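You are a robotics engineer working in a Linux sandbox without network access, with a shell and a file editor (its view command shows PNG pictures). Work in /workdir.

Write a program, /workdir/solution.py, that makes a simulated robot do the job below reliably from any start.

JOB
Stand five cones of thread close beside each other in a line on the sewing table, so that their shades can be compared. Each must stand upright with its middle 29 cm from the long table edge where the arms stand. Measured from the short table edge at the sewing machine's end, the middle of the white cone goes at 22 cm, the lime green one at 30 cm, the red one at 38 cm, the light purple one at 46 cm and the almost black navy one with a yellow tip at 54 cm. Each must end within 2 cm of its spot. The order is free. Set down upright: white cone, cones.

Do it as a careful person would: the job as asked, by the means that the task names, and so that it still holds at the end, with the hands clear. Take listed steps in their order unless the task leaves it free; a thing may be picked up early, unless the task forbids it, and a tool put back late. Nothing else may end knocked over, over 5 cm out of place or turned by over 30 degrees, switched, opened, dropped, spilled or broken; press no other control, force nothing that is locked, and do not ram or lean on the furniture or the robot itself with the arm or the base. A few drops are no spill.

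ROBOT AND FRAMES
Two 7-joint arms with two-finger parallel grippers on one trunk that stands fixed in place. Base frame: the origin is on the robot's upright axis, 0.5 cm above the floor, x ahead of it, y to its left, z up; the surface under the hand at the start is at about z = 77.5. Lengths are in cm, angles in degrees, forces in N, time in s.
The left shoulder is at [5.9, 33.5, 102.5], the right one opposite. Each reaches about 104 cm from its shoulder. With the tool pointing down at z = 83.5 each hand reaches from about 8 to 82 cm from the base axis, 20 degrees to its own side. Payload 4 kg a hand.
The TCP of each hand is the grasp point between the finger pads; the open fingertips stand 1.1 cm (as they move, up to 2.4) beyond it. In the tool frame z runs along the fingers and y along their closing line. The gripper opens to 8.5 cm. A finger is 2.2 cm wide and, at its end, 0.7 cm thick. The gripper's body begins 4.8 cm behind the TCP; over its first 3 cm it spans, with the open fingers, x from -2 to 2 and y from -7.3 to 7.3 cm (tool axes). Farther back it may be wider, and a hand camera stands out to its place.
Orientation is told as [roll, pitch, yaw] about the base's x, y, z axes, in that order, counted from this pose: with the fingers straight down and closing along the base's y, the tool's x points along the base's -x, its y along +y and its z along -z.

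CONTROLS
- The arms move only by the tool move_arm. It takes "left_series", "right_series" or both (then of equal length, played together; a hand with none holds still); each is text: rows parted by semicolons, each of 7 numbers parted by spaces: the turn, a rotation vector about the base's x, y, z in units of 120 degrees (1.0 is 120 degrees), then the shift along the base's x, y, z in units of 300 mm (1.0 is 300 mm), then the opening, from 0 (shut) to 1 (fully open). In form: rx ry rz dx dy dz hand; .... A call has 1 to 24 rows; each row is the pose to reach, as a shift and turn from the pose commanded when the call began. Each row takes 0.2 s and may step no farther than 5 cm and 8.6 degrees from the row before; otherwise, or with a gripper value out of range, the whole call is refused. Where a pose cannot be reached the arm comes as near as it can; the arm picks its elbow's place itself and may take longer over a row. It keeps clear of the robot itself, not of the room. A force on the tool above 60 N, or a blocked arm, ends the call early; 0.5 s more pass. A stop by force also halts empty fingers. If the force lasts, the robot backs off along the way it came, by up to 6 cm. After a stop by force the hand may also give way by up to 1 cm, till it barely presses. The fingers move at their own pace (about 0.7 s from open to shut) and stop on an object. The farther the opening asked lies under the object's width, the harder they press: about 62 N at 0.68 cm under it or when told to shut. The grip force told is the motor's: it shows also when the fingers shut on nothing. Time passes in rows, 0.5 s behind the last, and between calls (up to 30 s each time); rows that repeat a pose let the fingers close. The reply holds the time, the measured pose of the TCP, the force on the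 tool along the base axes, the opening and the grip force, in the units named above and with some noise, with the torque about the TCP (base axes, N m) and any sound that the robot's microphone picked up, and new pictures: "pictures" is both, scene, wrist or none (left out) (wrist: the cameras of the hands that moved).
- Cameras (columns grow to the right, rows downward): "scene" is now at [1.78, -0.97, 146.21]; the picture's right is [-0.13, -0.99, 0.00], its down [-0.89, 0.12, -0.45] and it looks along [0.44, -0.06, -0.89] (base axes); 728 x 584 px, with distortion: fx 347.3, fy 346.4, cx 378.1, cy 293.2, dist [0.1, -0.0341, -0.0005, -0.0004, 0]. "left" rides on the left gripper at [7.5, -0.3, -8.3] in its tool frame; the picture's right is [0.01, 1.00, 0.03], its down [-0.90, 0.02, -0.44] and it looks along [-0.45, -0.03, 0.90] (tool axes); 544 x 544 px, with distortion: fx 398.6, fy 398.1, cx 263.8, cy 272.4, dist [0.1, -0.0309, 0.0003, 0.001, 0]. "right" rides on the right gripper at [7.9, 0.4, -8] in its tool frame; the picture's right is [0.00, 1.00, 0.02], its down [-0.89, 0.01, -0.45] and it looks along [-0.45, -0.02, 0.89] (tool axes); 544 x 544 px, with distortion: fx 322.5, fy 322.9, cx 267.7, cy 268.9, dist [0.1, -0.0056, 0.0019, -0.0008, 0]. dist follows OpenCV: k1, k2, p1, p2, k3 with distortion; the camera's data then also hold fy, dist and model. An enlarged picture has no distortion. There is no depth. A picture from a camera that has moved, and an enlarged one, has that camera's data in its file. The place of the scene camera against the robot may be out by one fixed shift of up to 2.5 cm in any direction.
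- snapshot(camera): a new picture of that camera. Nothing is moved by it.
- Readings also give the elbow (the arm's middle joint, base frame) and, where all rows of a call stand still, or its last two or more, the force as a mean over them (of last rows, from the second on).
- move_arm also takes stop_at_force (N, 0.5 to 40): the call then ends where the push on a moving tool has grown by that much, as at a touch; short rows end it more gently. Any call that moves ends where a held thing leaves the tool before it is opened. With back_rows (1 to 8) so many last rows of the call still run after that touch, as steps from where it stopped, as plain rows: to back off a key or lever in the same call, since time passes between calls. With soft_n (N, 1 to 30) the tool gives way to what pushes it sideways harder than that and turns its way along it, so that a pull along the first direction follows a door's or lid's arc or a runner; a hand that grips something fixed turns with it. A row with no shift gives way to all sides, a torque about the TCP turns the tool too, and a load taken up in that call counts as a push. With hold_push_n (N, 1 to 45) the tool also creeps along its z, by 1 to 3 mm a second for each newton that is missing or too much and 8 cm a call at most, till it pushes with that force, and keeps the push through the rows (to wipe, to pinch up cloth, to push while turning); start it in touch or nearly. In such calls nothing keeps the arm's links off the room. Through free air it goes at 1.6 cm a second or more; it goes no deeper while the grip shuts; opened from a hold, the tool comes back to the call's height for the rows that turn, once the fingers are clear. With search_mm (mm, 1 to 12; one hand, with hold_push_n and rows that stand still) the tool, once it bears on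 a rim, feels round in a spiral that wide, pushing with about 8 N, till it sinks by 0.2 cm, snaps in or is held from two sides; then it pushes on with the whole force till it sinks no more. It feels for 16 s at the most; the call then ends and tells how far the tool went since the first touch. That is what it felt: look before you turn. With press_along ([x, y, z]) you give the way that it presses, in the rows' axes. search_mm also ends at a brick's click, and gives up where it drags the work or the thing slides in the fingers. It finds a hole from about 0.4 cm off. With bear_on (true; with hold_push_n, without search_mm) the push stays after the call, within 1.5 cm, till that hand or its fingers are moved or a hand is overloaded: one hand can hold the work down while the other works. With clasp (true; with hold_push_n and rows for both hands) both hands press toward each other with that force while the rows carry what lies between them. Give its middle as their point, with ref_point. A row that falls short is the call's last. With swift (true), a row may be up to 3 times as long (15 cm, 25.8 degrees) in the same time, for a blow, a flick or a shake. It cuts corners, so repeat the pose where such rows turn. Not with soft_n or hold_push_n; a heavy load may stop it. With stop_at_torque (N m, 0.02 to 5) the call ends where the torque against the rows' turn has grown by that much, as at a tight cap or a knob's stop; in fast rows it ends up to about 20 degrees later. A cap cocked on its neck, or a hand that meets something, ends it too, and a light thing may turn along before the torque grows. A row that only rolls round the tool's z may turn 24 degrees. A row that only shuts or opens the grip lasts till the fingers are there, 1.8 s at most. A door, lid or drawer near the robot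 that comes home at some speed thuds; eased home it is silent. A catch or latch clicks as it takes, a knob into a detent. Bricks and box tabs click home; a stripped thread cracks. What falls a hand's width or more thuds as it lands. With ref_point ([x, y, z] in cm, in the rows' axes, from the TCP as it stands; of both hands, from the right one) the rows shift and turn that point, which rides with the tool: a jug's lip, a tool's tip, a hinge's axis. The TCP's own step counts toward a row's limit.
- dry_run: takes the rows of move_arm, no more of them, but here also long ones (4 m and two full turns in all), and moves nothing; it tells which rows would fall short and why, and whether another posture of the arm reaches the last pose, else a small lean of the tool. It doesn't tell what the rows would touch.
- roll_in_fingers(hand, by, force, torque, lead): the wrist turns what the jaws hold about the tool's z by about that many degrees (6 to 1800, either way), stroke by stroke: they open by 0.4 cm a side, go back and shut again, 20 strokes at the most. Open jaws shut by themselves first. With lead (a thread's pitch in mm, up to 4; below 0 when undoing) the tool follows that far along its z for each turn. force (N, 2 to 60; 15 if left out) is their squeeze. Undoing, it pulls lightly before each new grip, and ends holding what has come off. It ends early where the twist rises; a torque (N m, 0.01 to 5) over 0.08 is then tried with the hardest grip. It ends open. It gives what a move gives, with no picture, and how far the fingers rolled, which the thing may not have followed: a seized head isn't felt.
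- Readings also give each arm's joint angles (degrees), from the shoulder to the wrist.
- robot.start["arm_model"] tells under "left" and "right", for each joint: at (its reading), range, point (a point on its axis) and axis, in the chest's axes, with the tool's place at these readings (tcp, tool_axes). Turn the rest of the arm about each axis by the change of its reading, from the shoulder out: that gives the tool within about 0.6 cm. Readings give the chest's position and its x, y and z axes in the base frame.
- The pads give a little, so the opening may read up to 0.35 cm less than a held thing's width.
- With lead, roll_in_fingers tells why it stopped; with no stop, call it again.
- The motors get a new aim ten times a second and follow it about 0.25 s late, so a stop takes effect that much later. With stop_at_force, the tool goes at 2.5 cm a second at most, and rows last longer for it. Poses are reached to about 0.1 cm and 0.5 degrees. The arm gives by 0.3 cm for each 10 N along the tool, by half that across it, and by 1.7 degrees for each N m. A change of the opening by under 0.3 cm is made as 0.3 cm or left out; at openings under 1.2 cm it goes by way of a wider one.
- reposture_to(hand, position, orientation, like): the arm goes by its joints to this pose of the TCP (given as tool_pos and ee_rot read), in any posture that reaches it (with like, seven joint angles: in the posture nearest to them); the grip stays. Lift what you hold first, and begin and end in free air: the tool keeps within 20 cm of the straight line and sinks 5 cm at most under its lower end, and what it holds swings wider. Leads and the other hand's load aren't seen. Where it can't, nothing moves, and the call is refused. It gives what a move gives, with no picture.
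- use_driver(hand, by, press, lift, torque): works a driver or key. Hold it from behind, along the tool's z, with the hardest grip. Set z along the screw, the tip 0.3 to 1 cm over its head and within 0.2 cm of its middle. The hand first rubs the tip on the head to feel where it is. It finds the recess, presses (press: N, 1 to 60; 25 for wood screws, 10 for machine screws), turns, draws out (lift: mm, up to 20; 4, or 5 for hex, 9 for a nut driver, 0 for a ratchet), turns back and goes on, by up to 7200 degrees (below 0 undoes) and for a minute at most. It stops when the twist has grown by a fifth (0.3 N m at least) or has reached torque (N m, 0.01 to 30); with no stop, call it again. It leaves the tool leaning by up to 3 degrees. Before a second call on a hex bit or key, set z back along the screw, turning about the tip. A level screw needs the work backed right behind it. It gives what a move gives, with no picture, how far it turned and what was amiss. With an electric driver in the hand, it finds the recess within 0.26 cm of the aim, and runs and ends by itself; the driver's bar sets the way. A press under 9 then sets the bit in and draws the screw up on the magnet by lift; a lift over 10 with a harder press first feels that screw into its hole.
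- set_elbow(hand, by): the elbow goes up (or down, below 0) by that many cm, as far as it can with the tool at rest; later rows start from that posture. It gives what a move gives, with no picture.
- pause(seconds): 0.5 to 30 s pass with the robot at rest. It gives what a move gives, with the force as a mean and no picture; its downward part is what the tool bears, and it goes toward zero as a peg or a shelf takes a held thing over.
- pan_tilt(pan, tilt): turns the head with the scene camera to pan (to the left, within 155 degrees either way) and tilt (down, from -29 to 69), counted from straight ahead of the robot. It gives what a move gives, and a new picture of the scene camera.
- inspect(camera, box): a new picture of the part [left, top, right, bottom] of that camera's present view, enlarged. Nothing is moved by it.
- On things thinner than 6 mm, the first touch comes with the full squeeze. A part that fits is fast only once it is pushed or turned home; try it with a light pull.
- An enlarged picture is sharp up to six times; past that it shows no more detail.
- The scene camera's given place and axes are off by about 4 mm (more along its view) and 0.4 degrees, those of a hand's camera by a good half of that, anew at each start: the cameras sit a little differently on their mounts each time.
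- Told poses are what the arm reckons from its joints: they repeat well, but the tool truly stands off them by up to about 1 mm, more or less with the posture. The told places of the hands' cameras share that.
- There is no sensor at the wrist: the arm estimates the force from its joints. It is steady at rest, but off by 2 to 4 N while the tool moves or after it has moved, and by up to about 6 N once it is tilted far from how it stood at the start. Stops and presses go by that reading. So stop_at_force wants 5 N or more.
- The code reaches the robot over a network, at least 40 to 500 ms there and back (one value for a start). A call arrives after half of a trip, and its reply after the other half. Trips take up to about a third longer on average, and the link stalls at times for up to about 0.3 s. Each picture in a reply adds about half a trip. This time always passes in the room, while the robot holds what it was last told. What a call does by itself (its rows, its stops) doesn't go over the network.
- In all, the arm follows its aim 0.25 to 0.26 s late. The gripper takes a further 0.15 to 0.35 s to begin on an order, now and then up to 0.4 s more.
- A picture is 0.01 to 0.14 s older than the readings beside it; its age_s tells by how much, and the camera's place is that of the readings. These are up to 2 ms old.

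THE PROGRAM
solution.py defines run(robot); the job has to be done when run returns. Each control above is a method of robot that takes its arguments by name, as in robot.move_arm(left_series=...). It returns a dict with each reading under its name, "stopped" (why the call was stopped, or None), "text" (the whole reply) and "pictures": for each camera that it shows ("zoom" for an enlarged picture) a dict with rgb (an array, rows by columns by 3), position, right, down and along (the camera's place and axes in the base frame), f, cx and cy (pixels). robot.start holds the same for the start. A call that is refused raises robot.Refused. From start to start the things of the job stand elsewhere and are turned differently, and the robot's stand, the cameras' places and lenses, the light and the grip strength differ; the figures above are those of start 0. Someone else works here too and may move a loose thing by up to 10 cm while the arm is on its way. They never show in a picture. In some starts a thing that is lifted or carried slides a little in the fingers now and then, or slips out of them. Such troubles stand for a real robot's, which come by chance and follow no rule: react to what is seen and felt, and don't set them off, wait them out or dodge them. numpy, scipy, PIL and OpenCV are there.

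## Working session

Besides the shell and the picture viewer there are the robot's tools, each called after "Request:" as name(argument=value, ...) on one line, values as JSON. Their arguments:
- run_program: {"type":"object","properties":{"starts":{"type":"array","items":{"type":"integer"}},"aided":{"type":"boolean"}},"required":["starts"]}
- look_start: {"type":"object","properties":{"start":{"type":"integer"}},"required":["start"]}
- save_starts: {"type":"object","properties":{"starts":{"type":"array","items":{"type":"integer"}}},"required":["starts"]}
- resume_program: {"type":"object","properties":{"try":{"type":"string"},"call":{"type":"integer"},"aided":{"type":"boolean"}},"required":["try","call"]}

Start 0 reads:
time_s: 0.0
left_tool_pos: [50.49, 20.05, 100.76]
left_ee_rot: [0.0, 0.0, 0.0]
left_ft_force: [0.0, 0.0, 0.0]
left_ft_torque: [0.0, 0.0, 0.0]
left_finger_gap: 8.52
left_finger_force: 0.0
left_joint angles: [-15.5, 31.9, -52.4, 83.5, 25.4, 77.0, 141.6]
left_elbow: [26.81, 39.58, 138.52]
right_tool_pos: [42.59, -17.42, 106.86]
right_ee_rot: [0.0, 0.0, 0.0]
right_ft_force: [0.0, 0.0, 0.0]
right_ft_torque: [0.0, 0.0, 0.0]
right_finger_gap: 8.52
right_finger_force: 0.1
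right_joint angles: [-7.4, 16.2, -40.3, 87.4, 10.5, 80.3, 146.4]
right_elbow: [17.19, -35.11, 143.01]
chest position: [0.01, 0.01, 102.47]
chest axes: [[1.0, 0.0003, 0.0], [-0.0003, 1.0, 0.0], [0.0, 0.0, 1.0]]
head pan, tilt: [-7.5, 63.4]
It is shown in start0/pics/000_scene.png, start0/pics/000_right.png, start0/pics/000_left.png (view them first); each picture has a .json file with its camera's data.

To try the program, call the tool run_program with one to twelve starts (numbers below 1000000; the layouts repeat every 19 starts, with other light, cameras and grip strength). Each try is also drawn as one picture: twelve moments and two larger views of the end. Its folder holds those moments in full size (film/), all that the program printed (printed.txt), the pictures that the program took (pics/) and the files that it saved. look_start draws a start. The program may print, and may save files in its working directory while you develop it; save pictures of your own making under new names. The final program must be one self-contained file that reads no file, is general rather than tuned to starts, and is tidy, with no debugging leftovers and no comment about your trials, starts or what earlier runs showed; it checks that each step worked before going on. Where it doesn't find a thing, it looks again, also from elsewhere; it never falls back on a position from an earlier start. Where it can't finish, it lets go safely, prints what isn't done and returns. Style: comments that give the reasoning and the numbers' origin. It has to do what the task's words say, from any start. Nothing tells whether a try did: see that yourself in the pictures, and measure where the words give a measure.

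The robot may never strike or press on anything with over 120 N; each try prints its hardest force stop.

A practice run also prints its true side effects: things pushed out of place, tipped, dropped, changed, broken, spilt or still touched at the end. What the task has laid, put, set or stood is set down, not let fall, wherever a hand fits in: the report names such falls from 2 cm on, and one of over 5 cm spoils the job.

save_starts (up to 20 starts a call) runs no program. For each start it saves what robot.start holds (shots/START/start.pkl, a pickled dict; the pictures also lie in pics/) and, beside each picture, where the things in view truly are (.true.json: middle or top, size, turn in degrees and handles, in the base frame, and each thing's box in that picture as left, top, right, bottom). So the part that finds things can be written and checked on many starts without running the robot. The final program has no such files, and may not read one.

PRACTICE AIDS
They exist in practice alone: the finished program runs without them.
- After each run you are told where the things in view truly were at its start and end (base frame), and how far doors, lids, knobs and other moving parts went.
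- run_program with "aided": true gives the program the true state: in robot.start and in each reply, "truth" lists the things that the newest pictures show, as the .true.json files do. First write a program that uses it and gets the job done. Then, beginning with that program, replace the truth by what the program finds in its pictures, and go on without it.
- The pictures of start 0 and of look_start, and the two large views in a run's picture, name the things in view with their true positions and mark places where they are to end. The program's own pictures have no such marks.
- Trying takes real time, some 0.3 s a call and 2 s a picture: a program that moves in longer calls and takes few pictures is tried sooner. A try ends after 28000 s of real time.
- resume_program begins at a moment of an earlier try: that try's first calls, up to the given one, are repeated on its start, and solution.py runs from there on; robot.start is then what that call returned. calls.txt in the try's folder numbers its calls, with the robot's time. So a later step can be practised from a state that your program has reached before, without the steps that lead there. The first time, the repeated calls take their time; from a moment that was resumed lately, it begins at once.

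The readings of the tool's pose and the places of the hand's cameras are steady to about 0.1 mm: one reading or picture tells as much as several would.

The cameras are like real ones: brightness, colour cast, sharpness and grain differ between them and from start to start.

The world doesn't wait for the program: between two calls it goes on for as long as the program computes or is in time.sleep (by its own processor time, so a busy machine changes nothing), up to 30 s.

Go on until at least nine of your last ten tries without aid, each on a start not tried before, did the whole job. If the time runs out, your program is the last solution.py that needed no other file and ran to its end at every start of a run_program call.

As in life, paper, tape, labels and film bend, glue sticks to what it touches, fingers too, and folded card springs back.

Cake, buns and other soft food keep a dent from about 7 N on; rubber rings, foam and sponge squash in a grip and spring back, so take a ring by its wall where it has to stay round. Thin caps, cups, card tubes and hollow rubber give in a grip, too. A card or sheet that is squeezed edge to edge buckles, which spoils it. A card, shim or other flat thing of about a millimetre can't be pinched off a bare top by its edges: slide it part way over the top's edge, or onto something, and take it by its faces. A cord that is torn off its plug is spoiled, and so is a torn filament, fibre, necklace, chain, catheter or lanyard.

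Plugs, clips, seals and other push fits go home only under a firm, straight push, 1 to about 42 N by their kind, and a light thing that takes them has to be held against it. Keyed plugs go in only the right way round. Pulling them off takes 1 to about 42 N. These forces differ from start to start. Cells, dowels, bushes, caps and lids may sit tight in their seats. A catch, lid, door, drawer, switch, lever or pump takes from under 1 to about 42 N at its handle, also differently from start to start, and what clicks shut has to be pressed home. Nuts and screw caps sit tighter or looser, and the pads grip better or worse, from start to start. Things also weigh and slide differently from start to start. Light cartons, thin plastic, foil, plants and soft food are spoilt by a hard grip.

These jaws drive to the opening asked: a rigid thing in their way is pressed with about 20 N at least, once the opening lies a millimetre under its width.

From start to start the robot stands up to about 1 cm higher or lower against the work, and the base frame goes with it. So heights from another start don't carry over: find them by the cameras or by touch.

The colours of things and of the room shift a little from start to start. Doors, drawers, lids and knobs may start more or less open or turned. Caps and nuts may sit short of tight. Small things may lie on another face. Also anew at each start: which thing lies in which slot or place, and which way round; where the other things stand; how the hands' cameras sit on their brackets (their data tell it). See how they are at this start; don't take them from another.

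```bash
cd /workdir && ls -laR . | head -50 && cat start0/pics/*.json; nproc; free -g; python3 -c "import cv2, scipy, numpy, sys; print(cv2.__version__, scipy.__version__, numpy.__version__, sys.version)"
```

```text
.:
total 16
drwxr-xr-x  4 agent agent 4096 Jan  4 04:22 .
drwxr-xr-x 22 root  root  4096 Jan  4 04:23 ..
drwxr-xr-x  2 agent agent 4096 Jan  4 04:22 pics
drwxr-xr-x  3 agent agent 4096 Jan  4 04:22 start0

./pics:
total 8
drwxr-xr-x 2 agent agent 4096 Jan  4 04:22 .
drwxr-xr-x 4 agent agent 4096 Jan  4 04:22 ..

./start0:
total 12
drwxr-xr-x 3 agent agent 4096 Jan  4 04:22 .
drwxr-xr-x 4 agent agent 4096 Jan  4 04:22 ..
drwxr-xr-x 2 agent agent 4096 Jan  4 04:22 pics

./start0/pics:
total 1536
drwxr-xr-x 2 agent agent   4096 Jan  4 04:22 .
drwxr-xr-x 3 agent agent   4096 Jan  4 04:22 ..
-rw-r--r-- 1 agent agent    268 Jan  1  1970 000_left.json
-rw-r--r-- 1 agent agent 409300 Jan  1  1970 000_left.png
-rw-r--r-- 1 agent agent    274 Jan  1  1970 000_right.json
-rw-r--r-- 1 agent agent 470121 Jan  1  1970 000_right.png
-rw-r--r-- 1 agent agent    273 Jan  1  1970 000_scene.json
-rw-r--r-- 1 agent agent 671554 Jan  1  1970 000_scene.png
{"position": [43.11, 19.77, 109.1], "right": [-0.0082, 0.9994, -0.033], "down": [0.8948, 0.022, 0.446], "along": [0.4465, -0.0259, -0.8944], "f": 398.6, "cx": 263.8, "cy": 272.4, "fy": 398.1, "dist": [0.1, -0.0309, 0.0003, 0.001, 0], "model": "radial", "age_s": 0.045}{"position": [34.69, -17.04, 114.81], "right": [-0.0012, 0.9997, -0.0234], "down": [0.891, 0.0118, 0.4538], "along": [0.4539, -0.0203, -0.8908], "f": 322.5, "cx": 267.7, "cy": 268.9, "fy": 322.9, "dist": [0.1, -0.0056, 0.0019, -0.0008, 0], "model": "radial", "age_s": 0.044}{"position": [1.78, -0.97, 146.21], "right": [-0.1303, -0.9915, 0.0], "down": [-0.8863, 0.1165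, -0.4482], "along": [0.4444, -0.0584, -0.8939], "f": 347.3, "cx": 378.1, "cy": 293.2, "fy": 346.4, "dist": [0.1, -0.0341, -0.0005, -0.0004, 0], "model": "radial", "age_s": 0.032}2
               total        used        free      shared  buff/cache   available
Mem:               3           0           3           0           0           3
Swap:              0           0           0
4.12.0 1.16.1 2.3.5 3.13.15 (main, Aug  5 2026, 12:25:43) [GCC 15.3.0]
```

View /workdir/start0/pics/000_scene.png

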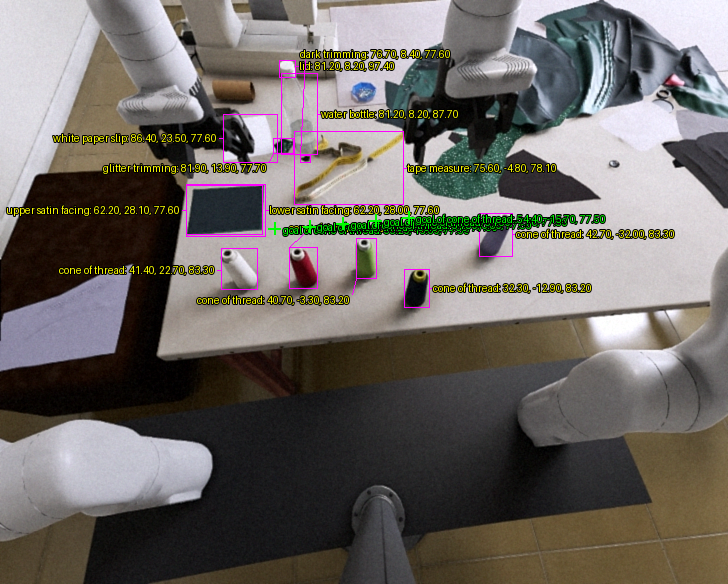

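View /workdir/start0/pics/000_right.png

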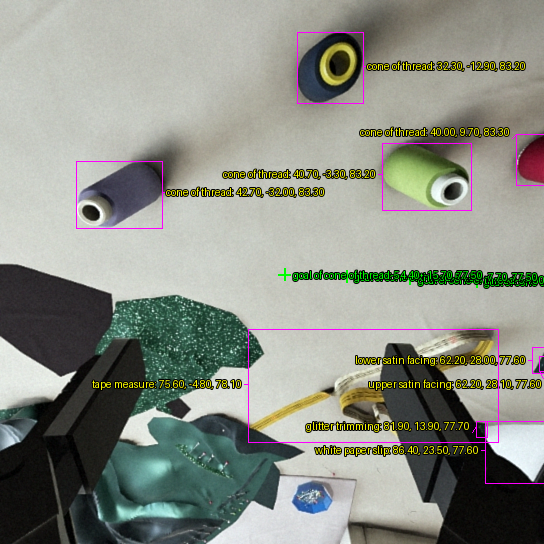

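View /workdir/start0/pics/000_left.png

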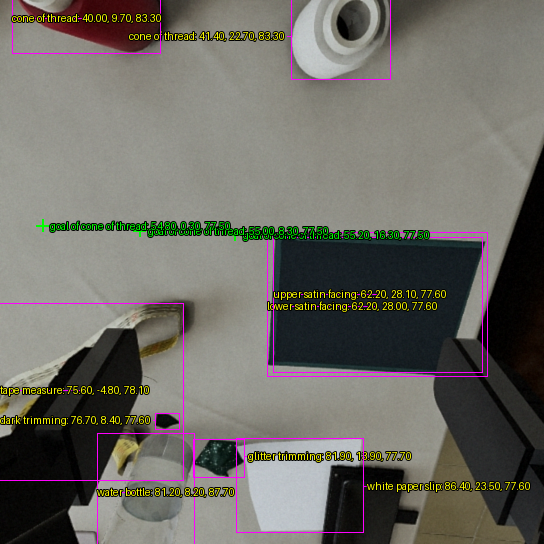

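Request:
save_starts(starts=[0,1,2,3,4,5,6,7,8,9,10,11,12,13,14,15,16,17,18,19])

```text
shots/0: start.pkl, pics/000_scene.true.json, pics/000_right.true.json, pics/000_left.true.json
shots/1: start.pkl, pics/000_scene.true.json, pics/000_right.true.json, pics/000_left.true.json
shots/2: start.pkl, pics/000_scene.true.json, pics/000_right.true.json, pics/000_left.true.json
shots/3: start.pkl, pics/000_scene.true.json, pics/000_right.true.json, pics/000_left.true.json
shots/4: start.pkl, pics/000_scene.true.json, pics/000_right.true.json, pics/000_left.true.json
shots/5: start.pkl, pics/000_scene.true.json, pics/000_right.true.json, pics/000_left.true.json
shots/6: start.pkl, pics/000_scene.true.json, pics/000_right.true.json, pics/000_left.true.json
shots/7: start.pkl, pics/000_scene.true.json, pics/000_right.true.json, pics/000_left.true.json
shots/8: start.pkl, pics/000_scene.true.json, pics/000_right.true.json, pics/000_left.true.json
shots/9: start.pkl, pics/000_scene.true.json, pics/000_right.true.json, pics/000_left.true.json
shots/10: start.pkl, pics/000_scene.true.json, pics/000_right.true.json, pics/000_left.true.json
shots/11: start.pkl, pics/000_scene.true.json, pics/000_right.true.json, pics/000_left.true.json
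shots/12: start.pkl, pics/000_scene.true.json, pics/000_right.true.json, pics/000_left.true.json
shots/13: start.pkl, pics/000_scene.true.json, pics/000_right.true.json, pics/000_left.true.json
shots/14: start.pkl, pics/000_scene.true.json, pics/000_right.true.json, pics/000_left.true.json
shots/15: start.pkl, pics/000_scene.true.json, pics/000_right.true.json, pics/000_left.true.json
shots/16: start.pkl, pics/000_scene.true.json, pics/000_right.true.json, pics/000_left.true.json
shots/17: start.pkl, pics/000_scene.true.json, pics/000_right.true.json, pics/000_left.true.json
shots/18: start.pkl, pics/000_scene.true.json, pics/000_right.true.json, pics/000_left.true.json
shots/19: start.pkl, pics/000_scene.true.json, pics/000_right.true.json, pics/000_left.true.json
```

```bash
cd /workdir && ls -la shots/0 shots/0/pics && cat shots/0/pics/000_scene.true.json && python3 -c "
import pickle
s=pickle.load(open('shots/0/start.pkl','rb'))
for k,v in s.items():
    if k=='pictures':
        for c,p in v.items(): print(c,{a:(b if a!='rgb' else b.shape) for a,b in p.items()})
    else: print(k,repr(v))
"
```

```text
shots/0:
total 3000
drwxr-xr-x  3 agent agent    4096 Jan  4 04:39 .
drwxr-xr-x 22 agent agent    4096 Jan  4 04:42 ..
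drwxr-xr-x  2 agent agent    4096 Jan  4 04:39 pics
-rw-r--r--  1 agent agent 3056089 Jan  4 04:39 start.pkl

shots/0/pics:
total 1580
drwxr-xr-x 2 agent agent   4096 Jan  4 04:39 .
drwxr-xr-x 3 agent agent   4096 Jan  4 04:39 ..
-rw-r--r-- 1 agent agent    268 Jan  1  1970 000_left.json
-rw-r--r-- 1 agent agent 415360 Jan  1  1970 000_left.png
-rw-r--r-- 1 agent agent   3015 Jan  1  1970 000_left.true.json
-rw-r--r-- 1 agent agent    274 Jan  1  1970 000_right.json
-rw-r--r-- 1 agent agent 476920 Jan  1  1970 000_right.png
-rw-r--r-- 1 agent agent   3018 Jan  1  1970 000_right.true.json
-rw-r--r-- 1 agent agent    273 Jan  1  1970 000_scene.json
-rw-r--r-- 1 agent agent 687848 Jan  1  1970 000_scene.png
-rw-r--r-- 1 agent agent   3133 Jan  1  1970 000_scene.true.json
{"time_s": 0.0, "things": [{"name": "cone of thread", "centre": [41.4, 22.7, 83.3], "size": [4.3, 4.3, 11.5], "yaw": 89.0, "tilt": 0, "foot_top_z": [77.5, 89.0], "box": [221, 248, 257, 289]}, {"name": "table behind the tape measure", "top": [56.3, 0.3, 77.5], "size": [36.0, 10.0], "yaw": 89.0}, {"name": "cone of thread", "centre": [40.7, -3.3, 83.2], "size": [4.3, 4.3, 11.3], "yaw": 89.0, "tilt": 0, "foot_top_z": [77.5, 88.8], "box": [356, 238, 376, 278]}, {"name": "cone of thread", "centre": [40.0, 9.7, 83.3], "size": [4.3, 4.3, 11.5], "yaw": 89.0, "tilt": 0, "foot_top_z": [77.5, 89.0], "box": [289, 247, 317, 288]}, {"name": "cone of thread", "centre": [42.7, -32.0, 83.3], "size": [4.3, 4.3, 11.5], "yaw": -79.0, "tilt": 0, "foot_top_z": [77.5, 89.0], "box": [479, 213, 512, 256]}, {"name": "cone of thread", "centre": [32.3, -12.9, 83.2], "size": [4.3, 4.3, 11.3], "yaw": 169.0, "tilt": 0, "foot_top_z": [77.5, 88.8], "box": [404, 269, 429, 307]}, {"name": "lower satin facing", "centre": [62.2, 28.0, 77.6], "corners":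 [[55.4, 36.7, 77.6], [55.0, 19.7, 77.6], [68.9, 19.3, 77.6], [69.3, 36.3, 77.6]], "top_z": 77.6, "own_corners": [[68.9, 19.3, 77.6], [69.3, 36.3, 77.6], [55.4, 36.7, 77.6], [55.0, 19.7, 77.6]], "lies_open": 1.0, "box": [186, 184, 265, 236]}, {"name": "upper satin facing", "centre": [62.2, 28.1, 77.6], "corners": [[56.0, 36.4, 77.6], [55.6, 20.2, 77.6], [68.4, 19.9, 77.6], [68.7, 36.1, 77.6]], "top_z": 77.6, "own_corners": [[68.4, 19.9, 77.6], [68.7, 36.1, 77.6], [56.0, 36.4, 77.6], [55.6, 20.2, 77.6]], "lies_open": 1.0, "box": [186, 185, 262, 234]}, {"name": "lid", "centre": [81.2, 8.2, 97.4], "size": [3.1, 3.1, 1.6], "yaw": 89.0, "tilt": 0, "foot_top_z": [96.6, 98.2], "box": [279, 60, 295, 77]}, {"name": "water bottle", "centre": [81.2, 8.2, 87.7], "size": [6.2, 6.2, 20.3], "yaw": 89.0, "tilt": 0, "foot_top_z": [77.5, 97.8], "box": [281, 73, 317, 154]}, {"name": "dark trimming", "centre": [76.7, 8.4, 77.6], "corners": [[75.7, 7.6, 77.6], [77.4, 7.2, 77.6], [76.9, 9.9, 77.6], [76.9, 9.9, 77.6]], "top_z": 77.7, "own_corners": [[77.4, 7.2, 77.6], [76.9, 9.9, 77.6], [75.7, 8.8, 77.6], [75.7, 7.6, 77.6]], "lies_open": 1.0, "box": [300, 155, 310, 162]}, {"name": "glitter trimming", "centre": [81.9, 13.9, 77.7], "corners": [[79.2, 13.1, 77.6], [82.9, 11.1, 77.6], [85.1, 15.0, 77.6], [79.5, 16.0, 77.6]], "top_z": 78.1, "own_corners": [[82.9, 11.1, 77.6], [85.1, 15.0, 77.6], [79.5, 16.0, 77.6], [79.2, 13.1, 77.6]], "lies_open": 1.0, "box": [273, 138, 293, 153]}, {"name": "tape measure", "centre": [75.6, -4.8, 78.1], "corners": [[62.2, 10.9, 77.6], [93.3, -31.9, 77.7], [94.5, -30.4, 77.8], [64.3, 11.1, 79.5]], "top_z": 79.5, "own_corners": [[94.5, -30.4, 77.8], [83.1, 3.7, 77.6], [82.8, 3.8, 79.4], [93.3, -31.9, 77.7]], "lies_open": 0.79, "box": [294, 131, 403, 204]}, {"name": "white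 paper slip", "centre": [86.4, 23.5, 77.6], "corners": [[78.3, 29.4, 77.5], [79.9, 16.0, 77.8], [94.3, 18.8, 77.5], [93.3, 30.0, 77.5]], "top_z": 77.8, "own_corners": [[94.3, 18.8, 77.5], [93.3, 30.0, 77.5], [78.3, 29.4, 77.5], [79.9, 16.0, 77.8]], "lies_open": 1.0, "box": [223, 114, 277, 162]}]}stopped None
text 'time_s: 0.0\nleft_tool_pos: [50.49, 20.05, 100.76]\nleft_ee_rot: [0.0, 0.0, 0.0]\nleft_ft_force: [0.0, 0.0, 0.0]\nleft_ft_torque: [0.0, 0.0, 0.0]\nleft_finger_gap: 8.52\nleft_finger_force: 0.0\nleft_joint angles: [-15.5, 31.9, -52.4, 83.5, 25.4, 77.0, 141.6]\nleft_elbow: [26.81, 39.58, 138.52]\nright_tool_pos: [42.59, -17.42, 106.86]\nright_ee_rot: [0.0, 0.0, 0.0]\nright_ft_force: [0.0, 0.0, 0.0]\nright_ft_torque: [0.0, 0.0, 0.0]\nright_finger_gap: 8.52\nright_finger_force: 0.1\nright_joint angles: [-7.4, 16.2, -40.3, 87.4, 10.5, 80.3, 146.4]\nright_elbow: [17.19, -35.11, 143.01]\nchest position: [0.01, 0.01, 102.47]\nchest axes: [[1.0, 0.0003, 0.0], [-0.0003, 1.0, 0.0], [0.0, 0.0, 1.0]]\nhead pan, tilt: [-7.5, 63.4]'
time_s 0.0
left_tool_pos [50.49, 20.05, 100.76]
left_ee_rot [0.0, 0.0, 0.0]
left_ft_force [0.0, 0.0, 0.0]
left_ft_torque [0.0, 0.0, 0.0]
left_finger_gap 8.52
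left_finger_force 0.0
left_joint angles [-15.5, 31.9, -52.4, 83.5, 25.4, 77.0, 141.6]
left_elbow [26.81, 39.58, 138.52]
right_tool_pos [42.59, -17.42, 106.86]
right_ee_rot [0.0, 0.0, 0.0]
right_ft_force [0.0, 0.0, 0.0]
right_ft_torque [0.0, 0.0, 0.0]
right_finger_gap 8.52
right_finger_force 0.1
right_joint angles [-7.4, 16.2, -40.3, 87.4, 10.5, 80.3, 146.4]
right_elbow [17.19, -35.11, 143.01]
chest position [0.01, 0.01, 102.47]
chest axes [[1.0, 0.0003, 0.0], [-0.0003, 1.0, 0.0], [0.0, 0.0, 1.0]]
head pan, tilt [-7.5, 63.4]
scene {'position': array([  1.78,  -0.97, 146.21]), 'right': array([-0.1303, -0.9915,  0.    ]), 'down': array([-0.8863,  0.1165, -0.4482]), 'along': array([ 0.4444, -0.0584, -0.8939]), 'f': 347.3, 'cx': 378.1, 'cy': 293.2, 'fy': 346.4, 'dist': array([ 0.1   , -0.0341, -0.0005, -0.0004,  0.    ]), 'model': 'radial', 'age_s': 0.032, 'rgb': (584, 728, 3)}
right {'position': array([ 34.69, -17.04, 114.81]), 'right': array([-0.0012,  0.9997, -0.0234]), 'down': array([0.891 , 0.0118, 0.4538]), 'along': array([ 0.4539, -0.0203, -0.8908]), 'f': 322.5, 'cx': 267.7, 'cy': 268.9, 'fy': 322.9, 'dist': array([ 0.1   , -0.0056,  0.0019, -0.0008,  0.    ]), 'model': 'radial', 'age_s': 0.044, 'rgb': (544, 544, 3)}
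left {'position': array([ 43.11,  19.77, 109.1 ]), 'right': array([-0.0082,  0.9994, -0.033 ]), 'down': array([0.8948, 0.022 , 0.446 ]), 'along': array([ 0.4465, -0.0259, -0.8944]), 'f': 398.6, 'cx': 263.8, 'cy': 272.4, 'fy': 398.1, 'dist': array([ 0.1   , -0.0309,  0.0003,  0.001 ,  0.    ]), 'model': 'radial', 'age_s': 0.045, 'rgb': (544, 544, 3)}
arm_model {'left': {'at': [-15.49, 31.88, -52.36, 83.47, 25.41, 77.03, 141.64], 'range': [[-175.0, 175.0], [-126.0, 126.0], [-175.0, 175.0], [2.0, 145.0], [-175.0, 175.0], [-117.0, 117.0], [-175.0, 175.0]], 'point': [[6.0, 33.0, -12.84], [5.86, 33.52, 0.0], [16.39, 37.1, 17.86], [26.79, 39.58, 36.0], [42.42, 26.49, 31.59], [50.5, 20.07, 29.22], [50.5, 20.05, 12.48]], 'axis': [[0.0, 0.0, -1.0], [-0.2671, 0.9637, 0.0], [0.509, 0.1411, 0.8492], [0.4848, 0.7681, -0.4182], [0.7645, -0.6045, -0.2239], [0.6202, 0.7844, -0.0001], [0.0004, -0.0004, -1.0]], 'slides': [False, False, False, False, False, False, False], 'tcp': [50.51, 20.05, -1.73], 'tool_axes': [[-1.0, -0.0005, -0.0004], [-0.0005, 1.0, -0.0004], [0.0004, -0.0004, -1.0]]}, 'right': {'at': [-7.36, 16.19, -40.29, 87.44, 10.51, 80.26, 146.37], 'range': [[-175.0, 175.0], [-126.0, 126.0], [-175.0, 175.0], [2.0, 145.0], [-175.0, 175.0], [-117.0, 117.0], [-175.0, 175.0]], 'point': [[6.0, -33.0, -12.84], [5.93, -33.53, 0.0], [11.67, -34.92, 20.2], [17.15, -35.14, 40.52], [33.93, -23.24, 37.1], [42.62, -17.45, 35.31], [42.6, -17.43, 18.56]], 'axis': [[0.0, 0.0, 1.0], [0.1282, 0.9918, 0.0], [-0.2765, 0.0357, -0.9604], [-0.5181, 0.8361, 0.1803], [-0.8209, -0.5453, 0.1695], [-0.5532, 0.833, 0.0004], [0.0006, -0.0001, 1.0]], 'slides': [False, False, False, False, False, False, False], 'tcp': [42.59, -17.43, 4.36], 'tool_axes': [[-1.0, 0.0008, 0.0006], [0.0008, 1.0, 0.0001], [-0.0006,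 0.0001, -1.0]]}}
```

```bash
cd /workdir && mkdir -p dev && python3 -c "
import pickle, numpy as np, cv2
for g in range(5):
    ims=[]
    for i in range(g*4,g*4+4):
        s=pickle.load(open(f'shots/{i}/start.pkl','rb'))
        im=s['pictures']['scene']['rgb'][:,:,::-1].copy()
        cv2.putText(im,str(i),(10,30),0,1,(0,255,255),2)
        ims.append(im)
    cv2.imwrite(f'dev/m{g}.png',np.vstack([np.hstack(ims[:2]),np.hstack(ims[2:])]))
"
```

```text
(no output)
```

View /workdir/dev/m0.png

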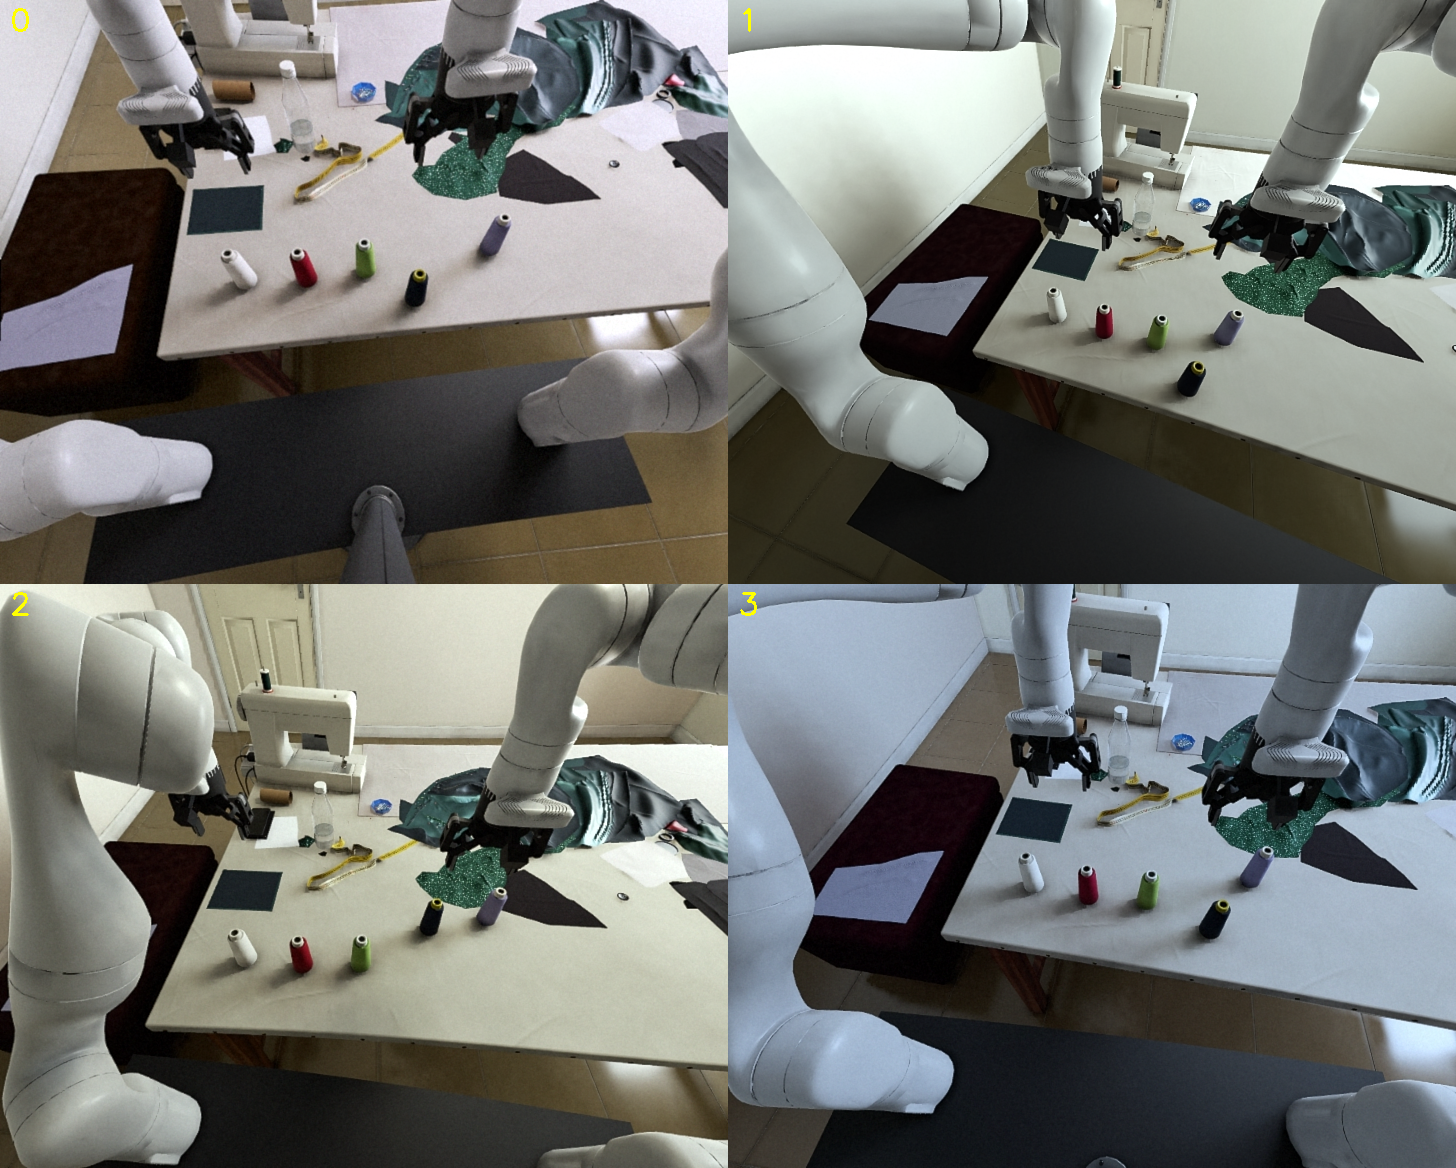

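View /workdir/dev/m1.png

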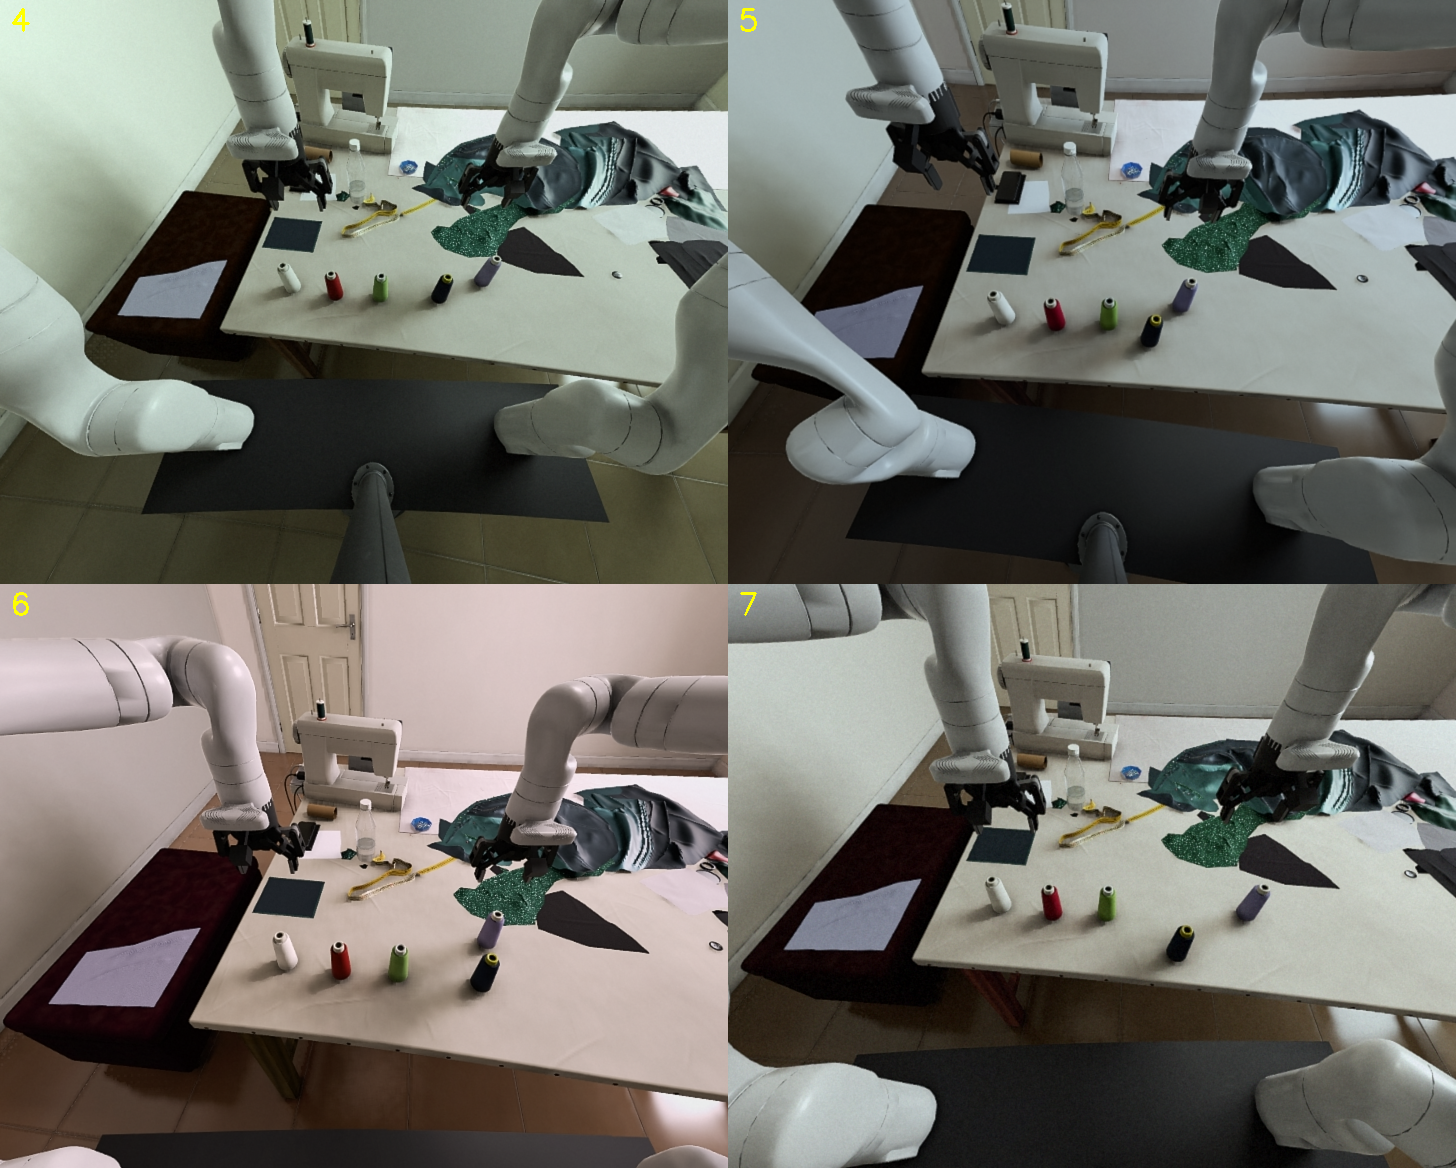

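```bash
cd /workdir && python3 -c "
import json,pickle
for i in range(20):
    t=json.load(open(f'shots/{i}/pics/000_scene.true.json'))['things']
    s=pickle.load(open(f'shots/{i}/start.pkl','rb'))
    print(i,s['left_tool_pos'],s['right_tool_pos'],s['left_ee_rot'],s['right_ee_rot'],s['head pan, tilt'],s['pictures']['scene']['position'],s['pictures']['scene']['f'],s['pictures']['left']['f'],s['pictures']['right']['f'])
    for x in t:
        if 'cone' in x['name']: print('    ',x['centre'],x['size'],x['tilt'])
        elif 'table' in x['name']: print('    ',x)
    print('    ',[(x['name'],x.get('centre')) for x in t if 'cone' not in x['name'] and ('bottle' in x['name'] or 'tape measure'==x['name'])])
"
```

```text
0 [50.49, 20.05, 100.76] [42.59, -17.42, 106.86] [0.0, 0.0, 0.0] [0.0, 0.0, 0.0] [-7.5, 63.4] [  1.78  -0.97 146.21] 347.3 398.6 322.5
     [41.4, 22.7, 83.3] [4.3, 4.3, 11.5] 0
     {'name': 'table behind the tape measure', 'top': [56.3, 0.3, 77.5], 'size': [36.0, 10.0], 'yaw': 89.0}
     [40.7, -3.3, 83.2] [4.3, 4.3, 11.3] 0
     [40.0, 9.7, 83.3] [4.3, 4.3, 11.5] 0
     [42.7, -32.0, 83.3] [4.3, 4.3, 11.5] 0
     [32.3, -12.9, 83.2] [4.3, 4.3, 11.3] 0
     [('water bottle', [81.2, 8.2, 87.7]), ('tape measure', [75.6, -4.8, 78.1])]
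1 [41.2, 20.35, 108.16] [45.23, -8.26, 109.13] [0.0, 0.0, 0.1] [0.0, -0.1, 0.0] [19.7, 50.3] [  3.19   3.16 148.13] 301.7 385.0 362.4
     [40.7, 28.5, 83.7] [4.3, 4.3, 11.5] 0
     {'name': 'table behind the tape measure', 'top': [57.4, 7.4, 78.0], 'size': [36.0, 10.0], 'yaw': 93.0}
     [42.1, 2.6, 83.6] [4.3, 4.3, 11.3] 0
     [40.4, 15.5, 83.7] [4.3, 4.3, 11.5] 0
     [49.1, -12.7, 83.7] [4.3, 4.3, 11.5] 0
     [33.7, -6.5, 83.6] [4.3, 4.3, 11.3] 0
     []
2 [52.75, 33.87, 102.25] [43.17, -15.87, 107.86] [0.0, 0.0, -0.1] [-0.1, -0.1, 0.2] [6.3, 49.6] [  3.77   1.04 148.25] 324.8 331.9 354.1
     [36.2, 28.8, 84.5] [4.3, 4.3, 11.5] 0
     {'name': 'table behind the tape measure', 'top': [52.9, 7.7, 78.8], 'size': [36.0, 10.0], 'yaw': 93.0}
     [37.6, 2.9, 84.4] [4.3, 4.3, 11.3] 0
     [35.9, 15.8, 84.5] [4.3, 4.3, 11.5] 0
     [53.5, -26.9, 84.5] [4.3, 4.3, 11.5] 0
     [48.9, -12.8, 84.4] [4.3, 4.3, 11.3] 0
     [('water bottle', [77.1, 17.7, 88.9]), ('tape measure', [72.5, 4.2, 79.3])]
3 [52.34, 14.53, 103.32] [43.01, -16.27, 106.64] [0.0, 0.0, 0.0] [0.0, 0.0, 0.0] [6.1, 55.9] [  2.94   0.91 147.25] 350.5 313.6 335.1
     [45.4, 22.1, 83.7] [4.3, 4.3, 11.5] 0
     {'name': 'table behind the tape measure', 'top': [59.4, -0.9, 78.0], 'size': [36.0, 10.0], 'yaw': 86.0}
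     [43.7, -3.9, 83.6] [4.3, 4.3, 11.3] 0
     [43.6, 9.2, 83.7] [4.3, 4.3, 11.5] 0
     [52.0, -27.2, 83.7] [4.3, 4.3, 11.5] 0
     [38.2, -17.3, 83.6] [4.3, 4.3, 11.3] 0
     [('water bottle', [84.7, 6.1, 88.1]), ('tape measure', [78.5, -6.8, 78.5])]
4 [43.38, 15.24, 108.03] [52.06, -26.27, 100.73] [0.0, 0.0, -0.1] [0.0, 0.0, -0.1] [0.8, 60.0] [2.3700e+00 1.0000e-01 1.4666e+02] 259.2 337.2 359.4
     [41.8, 24.0, 83.6] [4.3, 4.3, 11.5] 0
     {'name': 'table behind the tape measure', 'top': [54.7, 0.4, 77.8], 'size': [36.0, 10.0], 'yaw': 84.0}
     [38.9, -1.9, 83.5] [4.3, 4.3, 11.3] 0
     [39.3, 11.2, 83.6] [4.3, 4.3, 11.5] 0
     [44.2, -32.0, 83.6] [4.3, 4.3, 11.5] 0
     [38.6, -18.8, 83.5] [4.3, 4.3, 11.3] 0
     [('tape measure', [73.5, -6.3, 78.4]), ('water bottle', [80.3, 6.2, 88.0])]
5 [45.22, 30.12, 109.78] [53.01, -11.98, 100.12] [0.0, 0.0, 0.0] [0.0, -0.1, 0.0] [6.3, 60.1] [  2.31   0.88 146.65] 299.8 411.7 404.5
     [36.4, 29.2, 82.9] [4.3, 4.3, 11.5] 0
     {'name': 'table behind the tape measure', 'top': [52.9, 8.0, 77.2], 'size': [36.0, 10.0], 'yaw': 93.0}
     [37.6, 3.2, 82.8] [4.3, 4.3, 11.3] 0
     [36.0, 16.2, 82.9] [4.3, 4.3, 11.5] 0
     [44.8, -14.9, 82.9] [4.3, 4.3, 11.5] 0
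     [34.2, -7.1, 82.8] [4.3, 4.3, 11.3] 0
     [('tape measure', [72.6, 4.4, 77.7]), ('water bottle', [77.2, 17.8, 87.3])]
6 [50.48, 20.14, 105.06] [52.57, -25.88, 100.7] [-0.1, -0.1, 0.0] [0.0, 0.0, 0.0] [-0.3, 44.9] [ 4.4000e+00 -5.0000e-02  1.4905e+02] 327.0 365.9 347.7
     [46.4, 20.4, 83.0] [4.3, 4.3, 11.5] 0
     {'name': 'table behind the tape measure', 'top': [59.2, -3.3, 77.2], 'size': [36.0, 10.0], 'yaw': 83.0}
     [43.4, -5.5, 82.9] [4.3, 4.3, 11.3] 0
     [43.9, 7.6, 83.0] [4.3, 4.3, 11.5] 0
     [52.3, -28.0, 83.0] [4.3, 4.3, 11.5] 0
     [41.3, -23.9, 82.9] [4.3, 4.3, 11.3] 0
     [('tape measure', [78.0, -10.1, 77.8]), ('water bottle', [84.8, 2.4, 87.4])]
7 [43.58, 14.71, 108.54] [46.02, -28.95, 107.65] [0.0, 0.0, 0.0] [0.0, -0.1, -0.1] [-1.3, 51.6] [  3.58  -0.21 147.93] 311.9 379.3 390.5
     [46.0, 22.2, 84.6] [4.3, 4.3, 11.5] 0
     {'name': 'table behind the tape measure', 'top': [58.7, -1.5, 78.9], 'size': [36.0, 10.0], 'yaw': 83.0}
     [42.9, -3.6, 84.5] [4.3, 4.3, 11.3] 0
     [43.4, 9.4, 84.6] [4.3, 4.3, 11.5] 0
     [42.3, -37.2, 84.6] [4.3, 4.3, 11.5] 0
     [32.6, -18.6, 84.5] [4.3, 4.3, 11.3] 0
     []
8 [41.46, 19.78, 110.42] [42.65, -17.23, 108.09] [-0.1, 0.0, 0.1] [0.1, -0.1, 0.0] [-3.8, 50.0] [  3.77  -0.62 148.18] 309.5 395.9 393.9
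     [40.9, 22.9, 83.0] [4.3, 4.3, 11.5] 0
     {'name': 'table behind the tape measure', 'top': [56.6, 1.1, 77.3], 'size': [36.0, 10.0], 'yaw': 91.0}
     [41.2, -3.1, 82.9] [4.3, 4.3, 11.3] 0
     [40.0, 9.9, 83.0] [4.3, 4.3, 11.5] 0
     [49.2, -26.9, 83.0] [4.3, 4.3, 11.5] 0
     [29.6, -20.4, 82.9] [4.3, 4.3, 11.3] 0
     []
9 [49.67, 22.11, 104.1] [47.01, -27.34, 108.19] [0.0, -0.1, 0.0] [0.0, -0.1, 0.0] [-6.0, 66.0] [  1.36  -0.73 145.87] 345.0 376.2 398.9
     [41.7, 21.1, 84.0] [4.3, 4.3, 11.5] 0
     {'name': 'table behind the tape measure', 'top': [55.8, -1.8, 78.3], 'size': [36.0, 10.0], 'yaw': 87.0}
     [40.1, -4.8, 83.9] [4.3, 4.3, 11.3] 0
     [39.9, 8.2, 84.0] [4.3, 4.3, 11.5] 0
     [42.4, -34.8, 84.0] [4.3, 4.3, 11.5] 0
     [30.6, -14.6, 83.9] [4.3, 4.3, 11.3] 0
     [('water bottle', [81.0, 5.3, 88.4])]
10 [44.73, 30.92, 109.35] [44.8, -10.44, 112.02] [0.0, 0.0, 0.0] [0.0, 0.0, -0.1] [14.5, 57.3] [  2.52   2.09 147.05] 281.8 371.0 354.9
     [41.0, 31.0, 84.7] [4.3, 4.3, 11.5] 0
     {'name': 'table behind the tape measure', 'top': [58.4, 10.5, 79.0], 'size': [36.0, 10.0], 'yaw': 95.0}
     [43.3, 5.1, 84.6] [4.3, 4.3, 11.3] 0
     [41.2, 18.0, 84.7] [4.3, 4.3, 11.5] 0
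     [55.6, -14.2, 84.7] [4.3, 4.3, 11.5] 0
     [32.1, -6.3, 84.6] [4.3, 4.3, 11.3] 0
     [('water bottle', [82.3, 21.2, 89.1])]
11 [53.69, 32.42, 100.06] [44.17, -12.68, 108.85] [0.0, 0.0, 0.0] [0.0, 0.1, -0.1] [-1.8, 58.7] [  2.57  -0.26 146.85] 313.1 331.5 320.2
     [44.0, 31.0, 82.8] [4.3, 4.3, 11.5] 0
     {'name': 'table behind the tape measure', 'top': [60.2, 9.4, 77.1], 'size': [36.0, 10.0], 'yaw': 92.0}
     [44.8, 5.0, 82.7] [4.3, 4.3, 11.3] 0
     [43.4, 17.9, 82.8] [4.3, 4.3, 11.5] 0
     [55.6, -4.7, 82.8] [4.3, 4.3, 11.5] 0
     [43.2, -2.6, 82.7] [4.3, 4.3, 11.3] 0
     [('water bottle', [84.6, 18.7, 87.2]), ('tape measure', [79.7, 5.4, 77.6])]
12 [44.0, 13.23, 105.62] [51.04, -18.61, 101.88] [0.0, 0.0, 0.0] [0.0, 0.0, 0.0] [-12.3, 47.8] [  3.84  -2.06 148.55] 327.1 337.3 397.3
     [43.2, 22.6, 83.9] [4.3, 4.3, 11.5] 0
     {'name': 'table behind the tape measure', 'top': [58.2, 0.3, 78.1], 'size': [36.0, 10.0], 'yaw': 89.0}
     [42.7, -3.4, 83.8] [4.3, 4.3, 11.3] 0
     [41.9, 9.6, 83.9] [4.3, 4.3, 11.5] 0
     [50.9, -28.5, 83.9] [4.3, 4.3, 11.5] 0
     [36.0, -22.0, 83.8] [4.3, 4.3, 11.3] 0
     [('tape measure', [77.6, -4.7, 78.7]), ('water bottle', [83.2, 8.4, 88.3])]
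13 [52.94, 12.0, 100.8] [43.98, -32.0, 110.54] [-0.1, 0.0, 0.0] [-0.1, -0.1, -0.2] [-15.0, 45.9] [  3.95  -2.55 148.88] 300.2 338.4 371.1
     [42.6, 17.2, 83.4] [4.3, 4.3, 11.5] 0
     {'name': 'table behind the tape measure', 'top': [56.5, -5.9, 77.7], 'size': [36.0, 10.0], 'yaw': 86.0}
     [40.7, -8.8, 83.3] [4.3, 4.3, 11.3] 0
     [40.6, 4.3, 83.4] [4.3, 4.3, 11.5] 0
     [42.9, -43.4, 83.4] [4.3, 4.3, 11.5] 0
     [32.5, -31.6, 83.3] [4.3, 4.3, 11.3] 0
     [('water bottle', [81.7, 0.9, 87.8]), ('tape measure', [75.5, -11.8, 78.2])]
14 [43.21, 15.75, 110.34] [49.33, -22.71, 106.8] [0.0, 0.0, 0.0] [0.0, 0.0, 0.0] [-12.2, 60.6] [  2.11  -1.67 146.58] 287.6 386.6 331.5
     [41.6, 24.9, 83.4] [4.3, 4.3, 11.5] 0
     {'name': 'table behind the tape measure', 'top': [56.4, 2.4, 77.7], 'size': [36.0, 10.0], 'yaw': 88.0}
     [40.8, -1.1, 83.3] [4.3, 4.3, 11.3] 0
     [40.2, 12.0, 83.4] [4.3, 4.3, 11.5] 0
     [49.4, -33.2, 83.4] [4.3, 4.3, 11.5] 0
     [36.0, -25.2, 83.3] [4.3, 4.3, 11.3] 0
     [('tape measure', [75.7, -2.8, 78.2])]
15 [49.15, 23.2, 106.04] [43.23, -15.57, 108.39] [-0.1, -0.1, 0.0] [0.0, 0.0, 0.0] [-5.8, 55.6] [  2.99  -0.88 147.31] 324.2 358.6 407.6
     [41.4, 27.3, 83.5] [4.3, 4.3, 11.5] 0
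     {'name': 'table behind the tape measure', 'top': [58.1, 6.2, 77.8], 'size': [36.0, 10.0], 'yaw': 93.0}
     [42.9, 1.3, 83.4] [4.3, 4.3, 11.3] 0
     [41.1, 14.2, 83.5] [4.3, 4.3, 11.5] 0
     [52.7, -33.4, 83.5] [4.3, 4.3, 11.5] 0
     [38.2, -23.5, 83.4] [4.3, 4.3, 11.3] 0
     [('water bottle', [82.3, 16.2, 87.9]), ('tape measure', [77.8, 2.8, 78.3])]
16 [51.51, 17.21, 101.7] [51.36, -28.74, 101.54] [0.1, 0.0, -0.1] [0.0, -0.1, 0.0] [-19.5, 68.5] [  0.6   -2.2  145.58] 282.4 388.6 388.5
     [38.1, 18.6, 84.6] [4.3, 4.3, 11.5] 0
     {'name': 'table behind the tape measure', 'top': [52.6, -4.1, 78.9], 'size': [36.0, 10.0], 'yaw': 87.0}
     [36.9, -7.4, 84.5] [4.3, 4.3, 11.3] 0
     [36.5, 5.6, 84.6] [4.3, 4.3, 11.5] 0
     [42.5, -36.7, 84.6] [4.3, 4.3, 11.5] 0
     [31.7, -17.8, 84.5] [4.3, 4.3, 11.3] 0
     [('water bottle', [77.7, 3.4, 89.0]), ('tape measure', [71.8, -9.6, 79.4])]
17 [49.34, 22.96, 105.09] [42.47, -17.66, 109.65] [0.0, -0.1, 0.1] [0.1, 0.0, -0.1] [-4.1, 64.0] [  1.72  -0.52 146.12] 279.5 359.6 329.2
     [42.2, 27.5, 84.5] [4.3, 4.3, 11.5] 0
     {'name': 'table behind the tape measure', 'top': [57.7, 5.5, 78.8], 'size': [36.0, 10.0], 'yaw': 90.0}
     [42.2, 1.5, 84.4] [4.3, 4.3, 11.3] 0
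     [41.2, 14.5, 84.5] [4.3, 4.3, 11.5] 0
     [51.2, -24.9, 84.5] [4.3, 4.3, 11.5] 0
     [34.5, -11.5, 84.4] [4.3, 4.3, 11.3] 0
     [('water bottle', [82.4, 14.1, 88.9]), ('tape measure', [77.1, 0.9, 79.3])]
18 [43.53, 14.85, 106.22] [41.9, -18.95, 108.1] [0.0, 0.0, 0.1] [0.0, -0.1, 0.0] [-11.7, 54.9] [  2.94  -1.77 147.4 ] 285.5 422.2 413.5
     [37.1, 21.9, 84.4] [4.3, 4.3, 11.5] 0
     {'name': 'table behind the tape measure', 'top': [51.2, -1.0, 78.6], 'size': [36.0, 10.0], 'yaw': 86.0}
     [35.5, -4.1, 84.3] [4.3, 4.3, 11.3] 0
     [35.3, 9.0, 84.4] [4.3, 4.3, 11.5] 0
     [45.9, -20.4, 84.4] [4.3, 4.3, 11.5] 0
     [23.4, -10.7, 84.3] [4.3, 4.3, 11.3] 0
     [('water bottle', [76.4, 5.9, 88.8]), ('tape measure', [70.3, -6.9, 79.2])]
19 [51.61, 16.95, 99.8] [48.99, -23.41, 104.14] [0.0, 0.0, 0.0] [-0.1, -0.2, 0.0] [-11.3, 61.2] [  2.04  -1.52 146.49] 364.7 370.2 355.2
     [41.4, 22.7, 83.3] [4.3, 4.3, 11.5] 0
     {'name': 'table behind the tape measure', 'top': [56.3, 0.3, 77.5], 'size': [36.0, 10.0], 'yaw': 89.0}
     [40.7, -3.3, 83.2] [4.3, 4.3, 11.3] 0
     [40.0, 9.7, 83.3] [4.3, 4.3, 11.5] 0
     [42.7, -32.0, 83.3] [4.3, 4.3, 11.5] 0
     [32.3, -12.9, 83.2] [4.3, 4.3, 11.3] 0
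     [('water bottle', [81.2, 8.2, 87.7]), ('tape measure', [75.6, -4.8, 78.1])]
```

```bash
cd /workdir && python3 -c "
import pickle, numpy as np, cv2
ims=[]
for i in range(8,20):
    s=pickle.load(open(f'shots/{i}/start.pkl','rb'))
    im=s['pictures']['scene']['rgb'][:,:,::-1].copy()
    cv2.putText(im,str(i),(10,30),0,1,(0,255,255),2)
    ims.append(cv2.resize(im,None,fx=.66,fy=.66,interpolation=cv2.INTER_AREA))
cv2.imwrite(f'dev/m2.png',np.vstack([np.hstack(ims[k:k+3]) for k in range(0,12,3)]))
"
```

```text
(no output)
```

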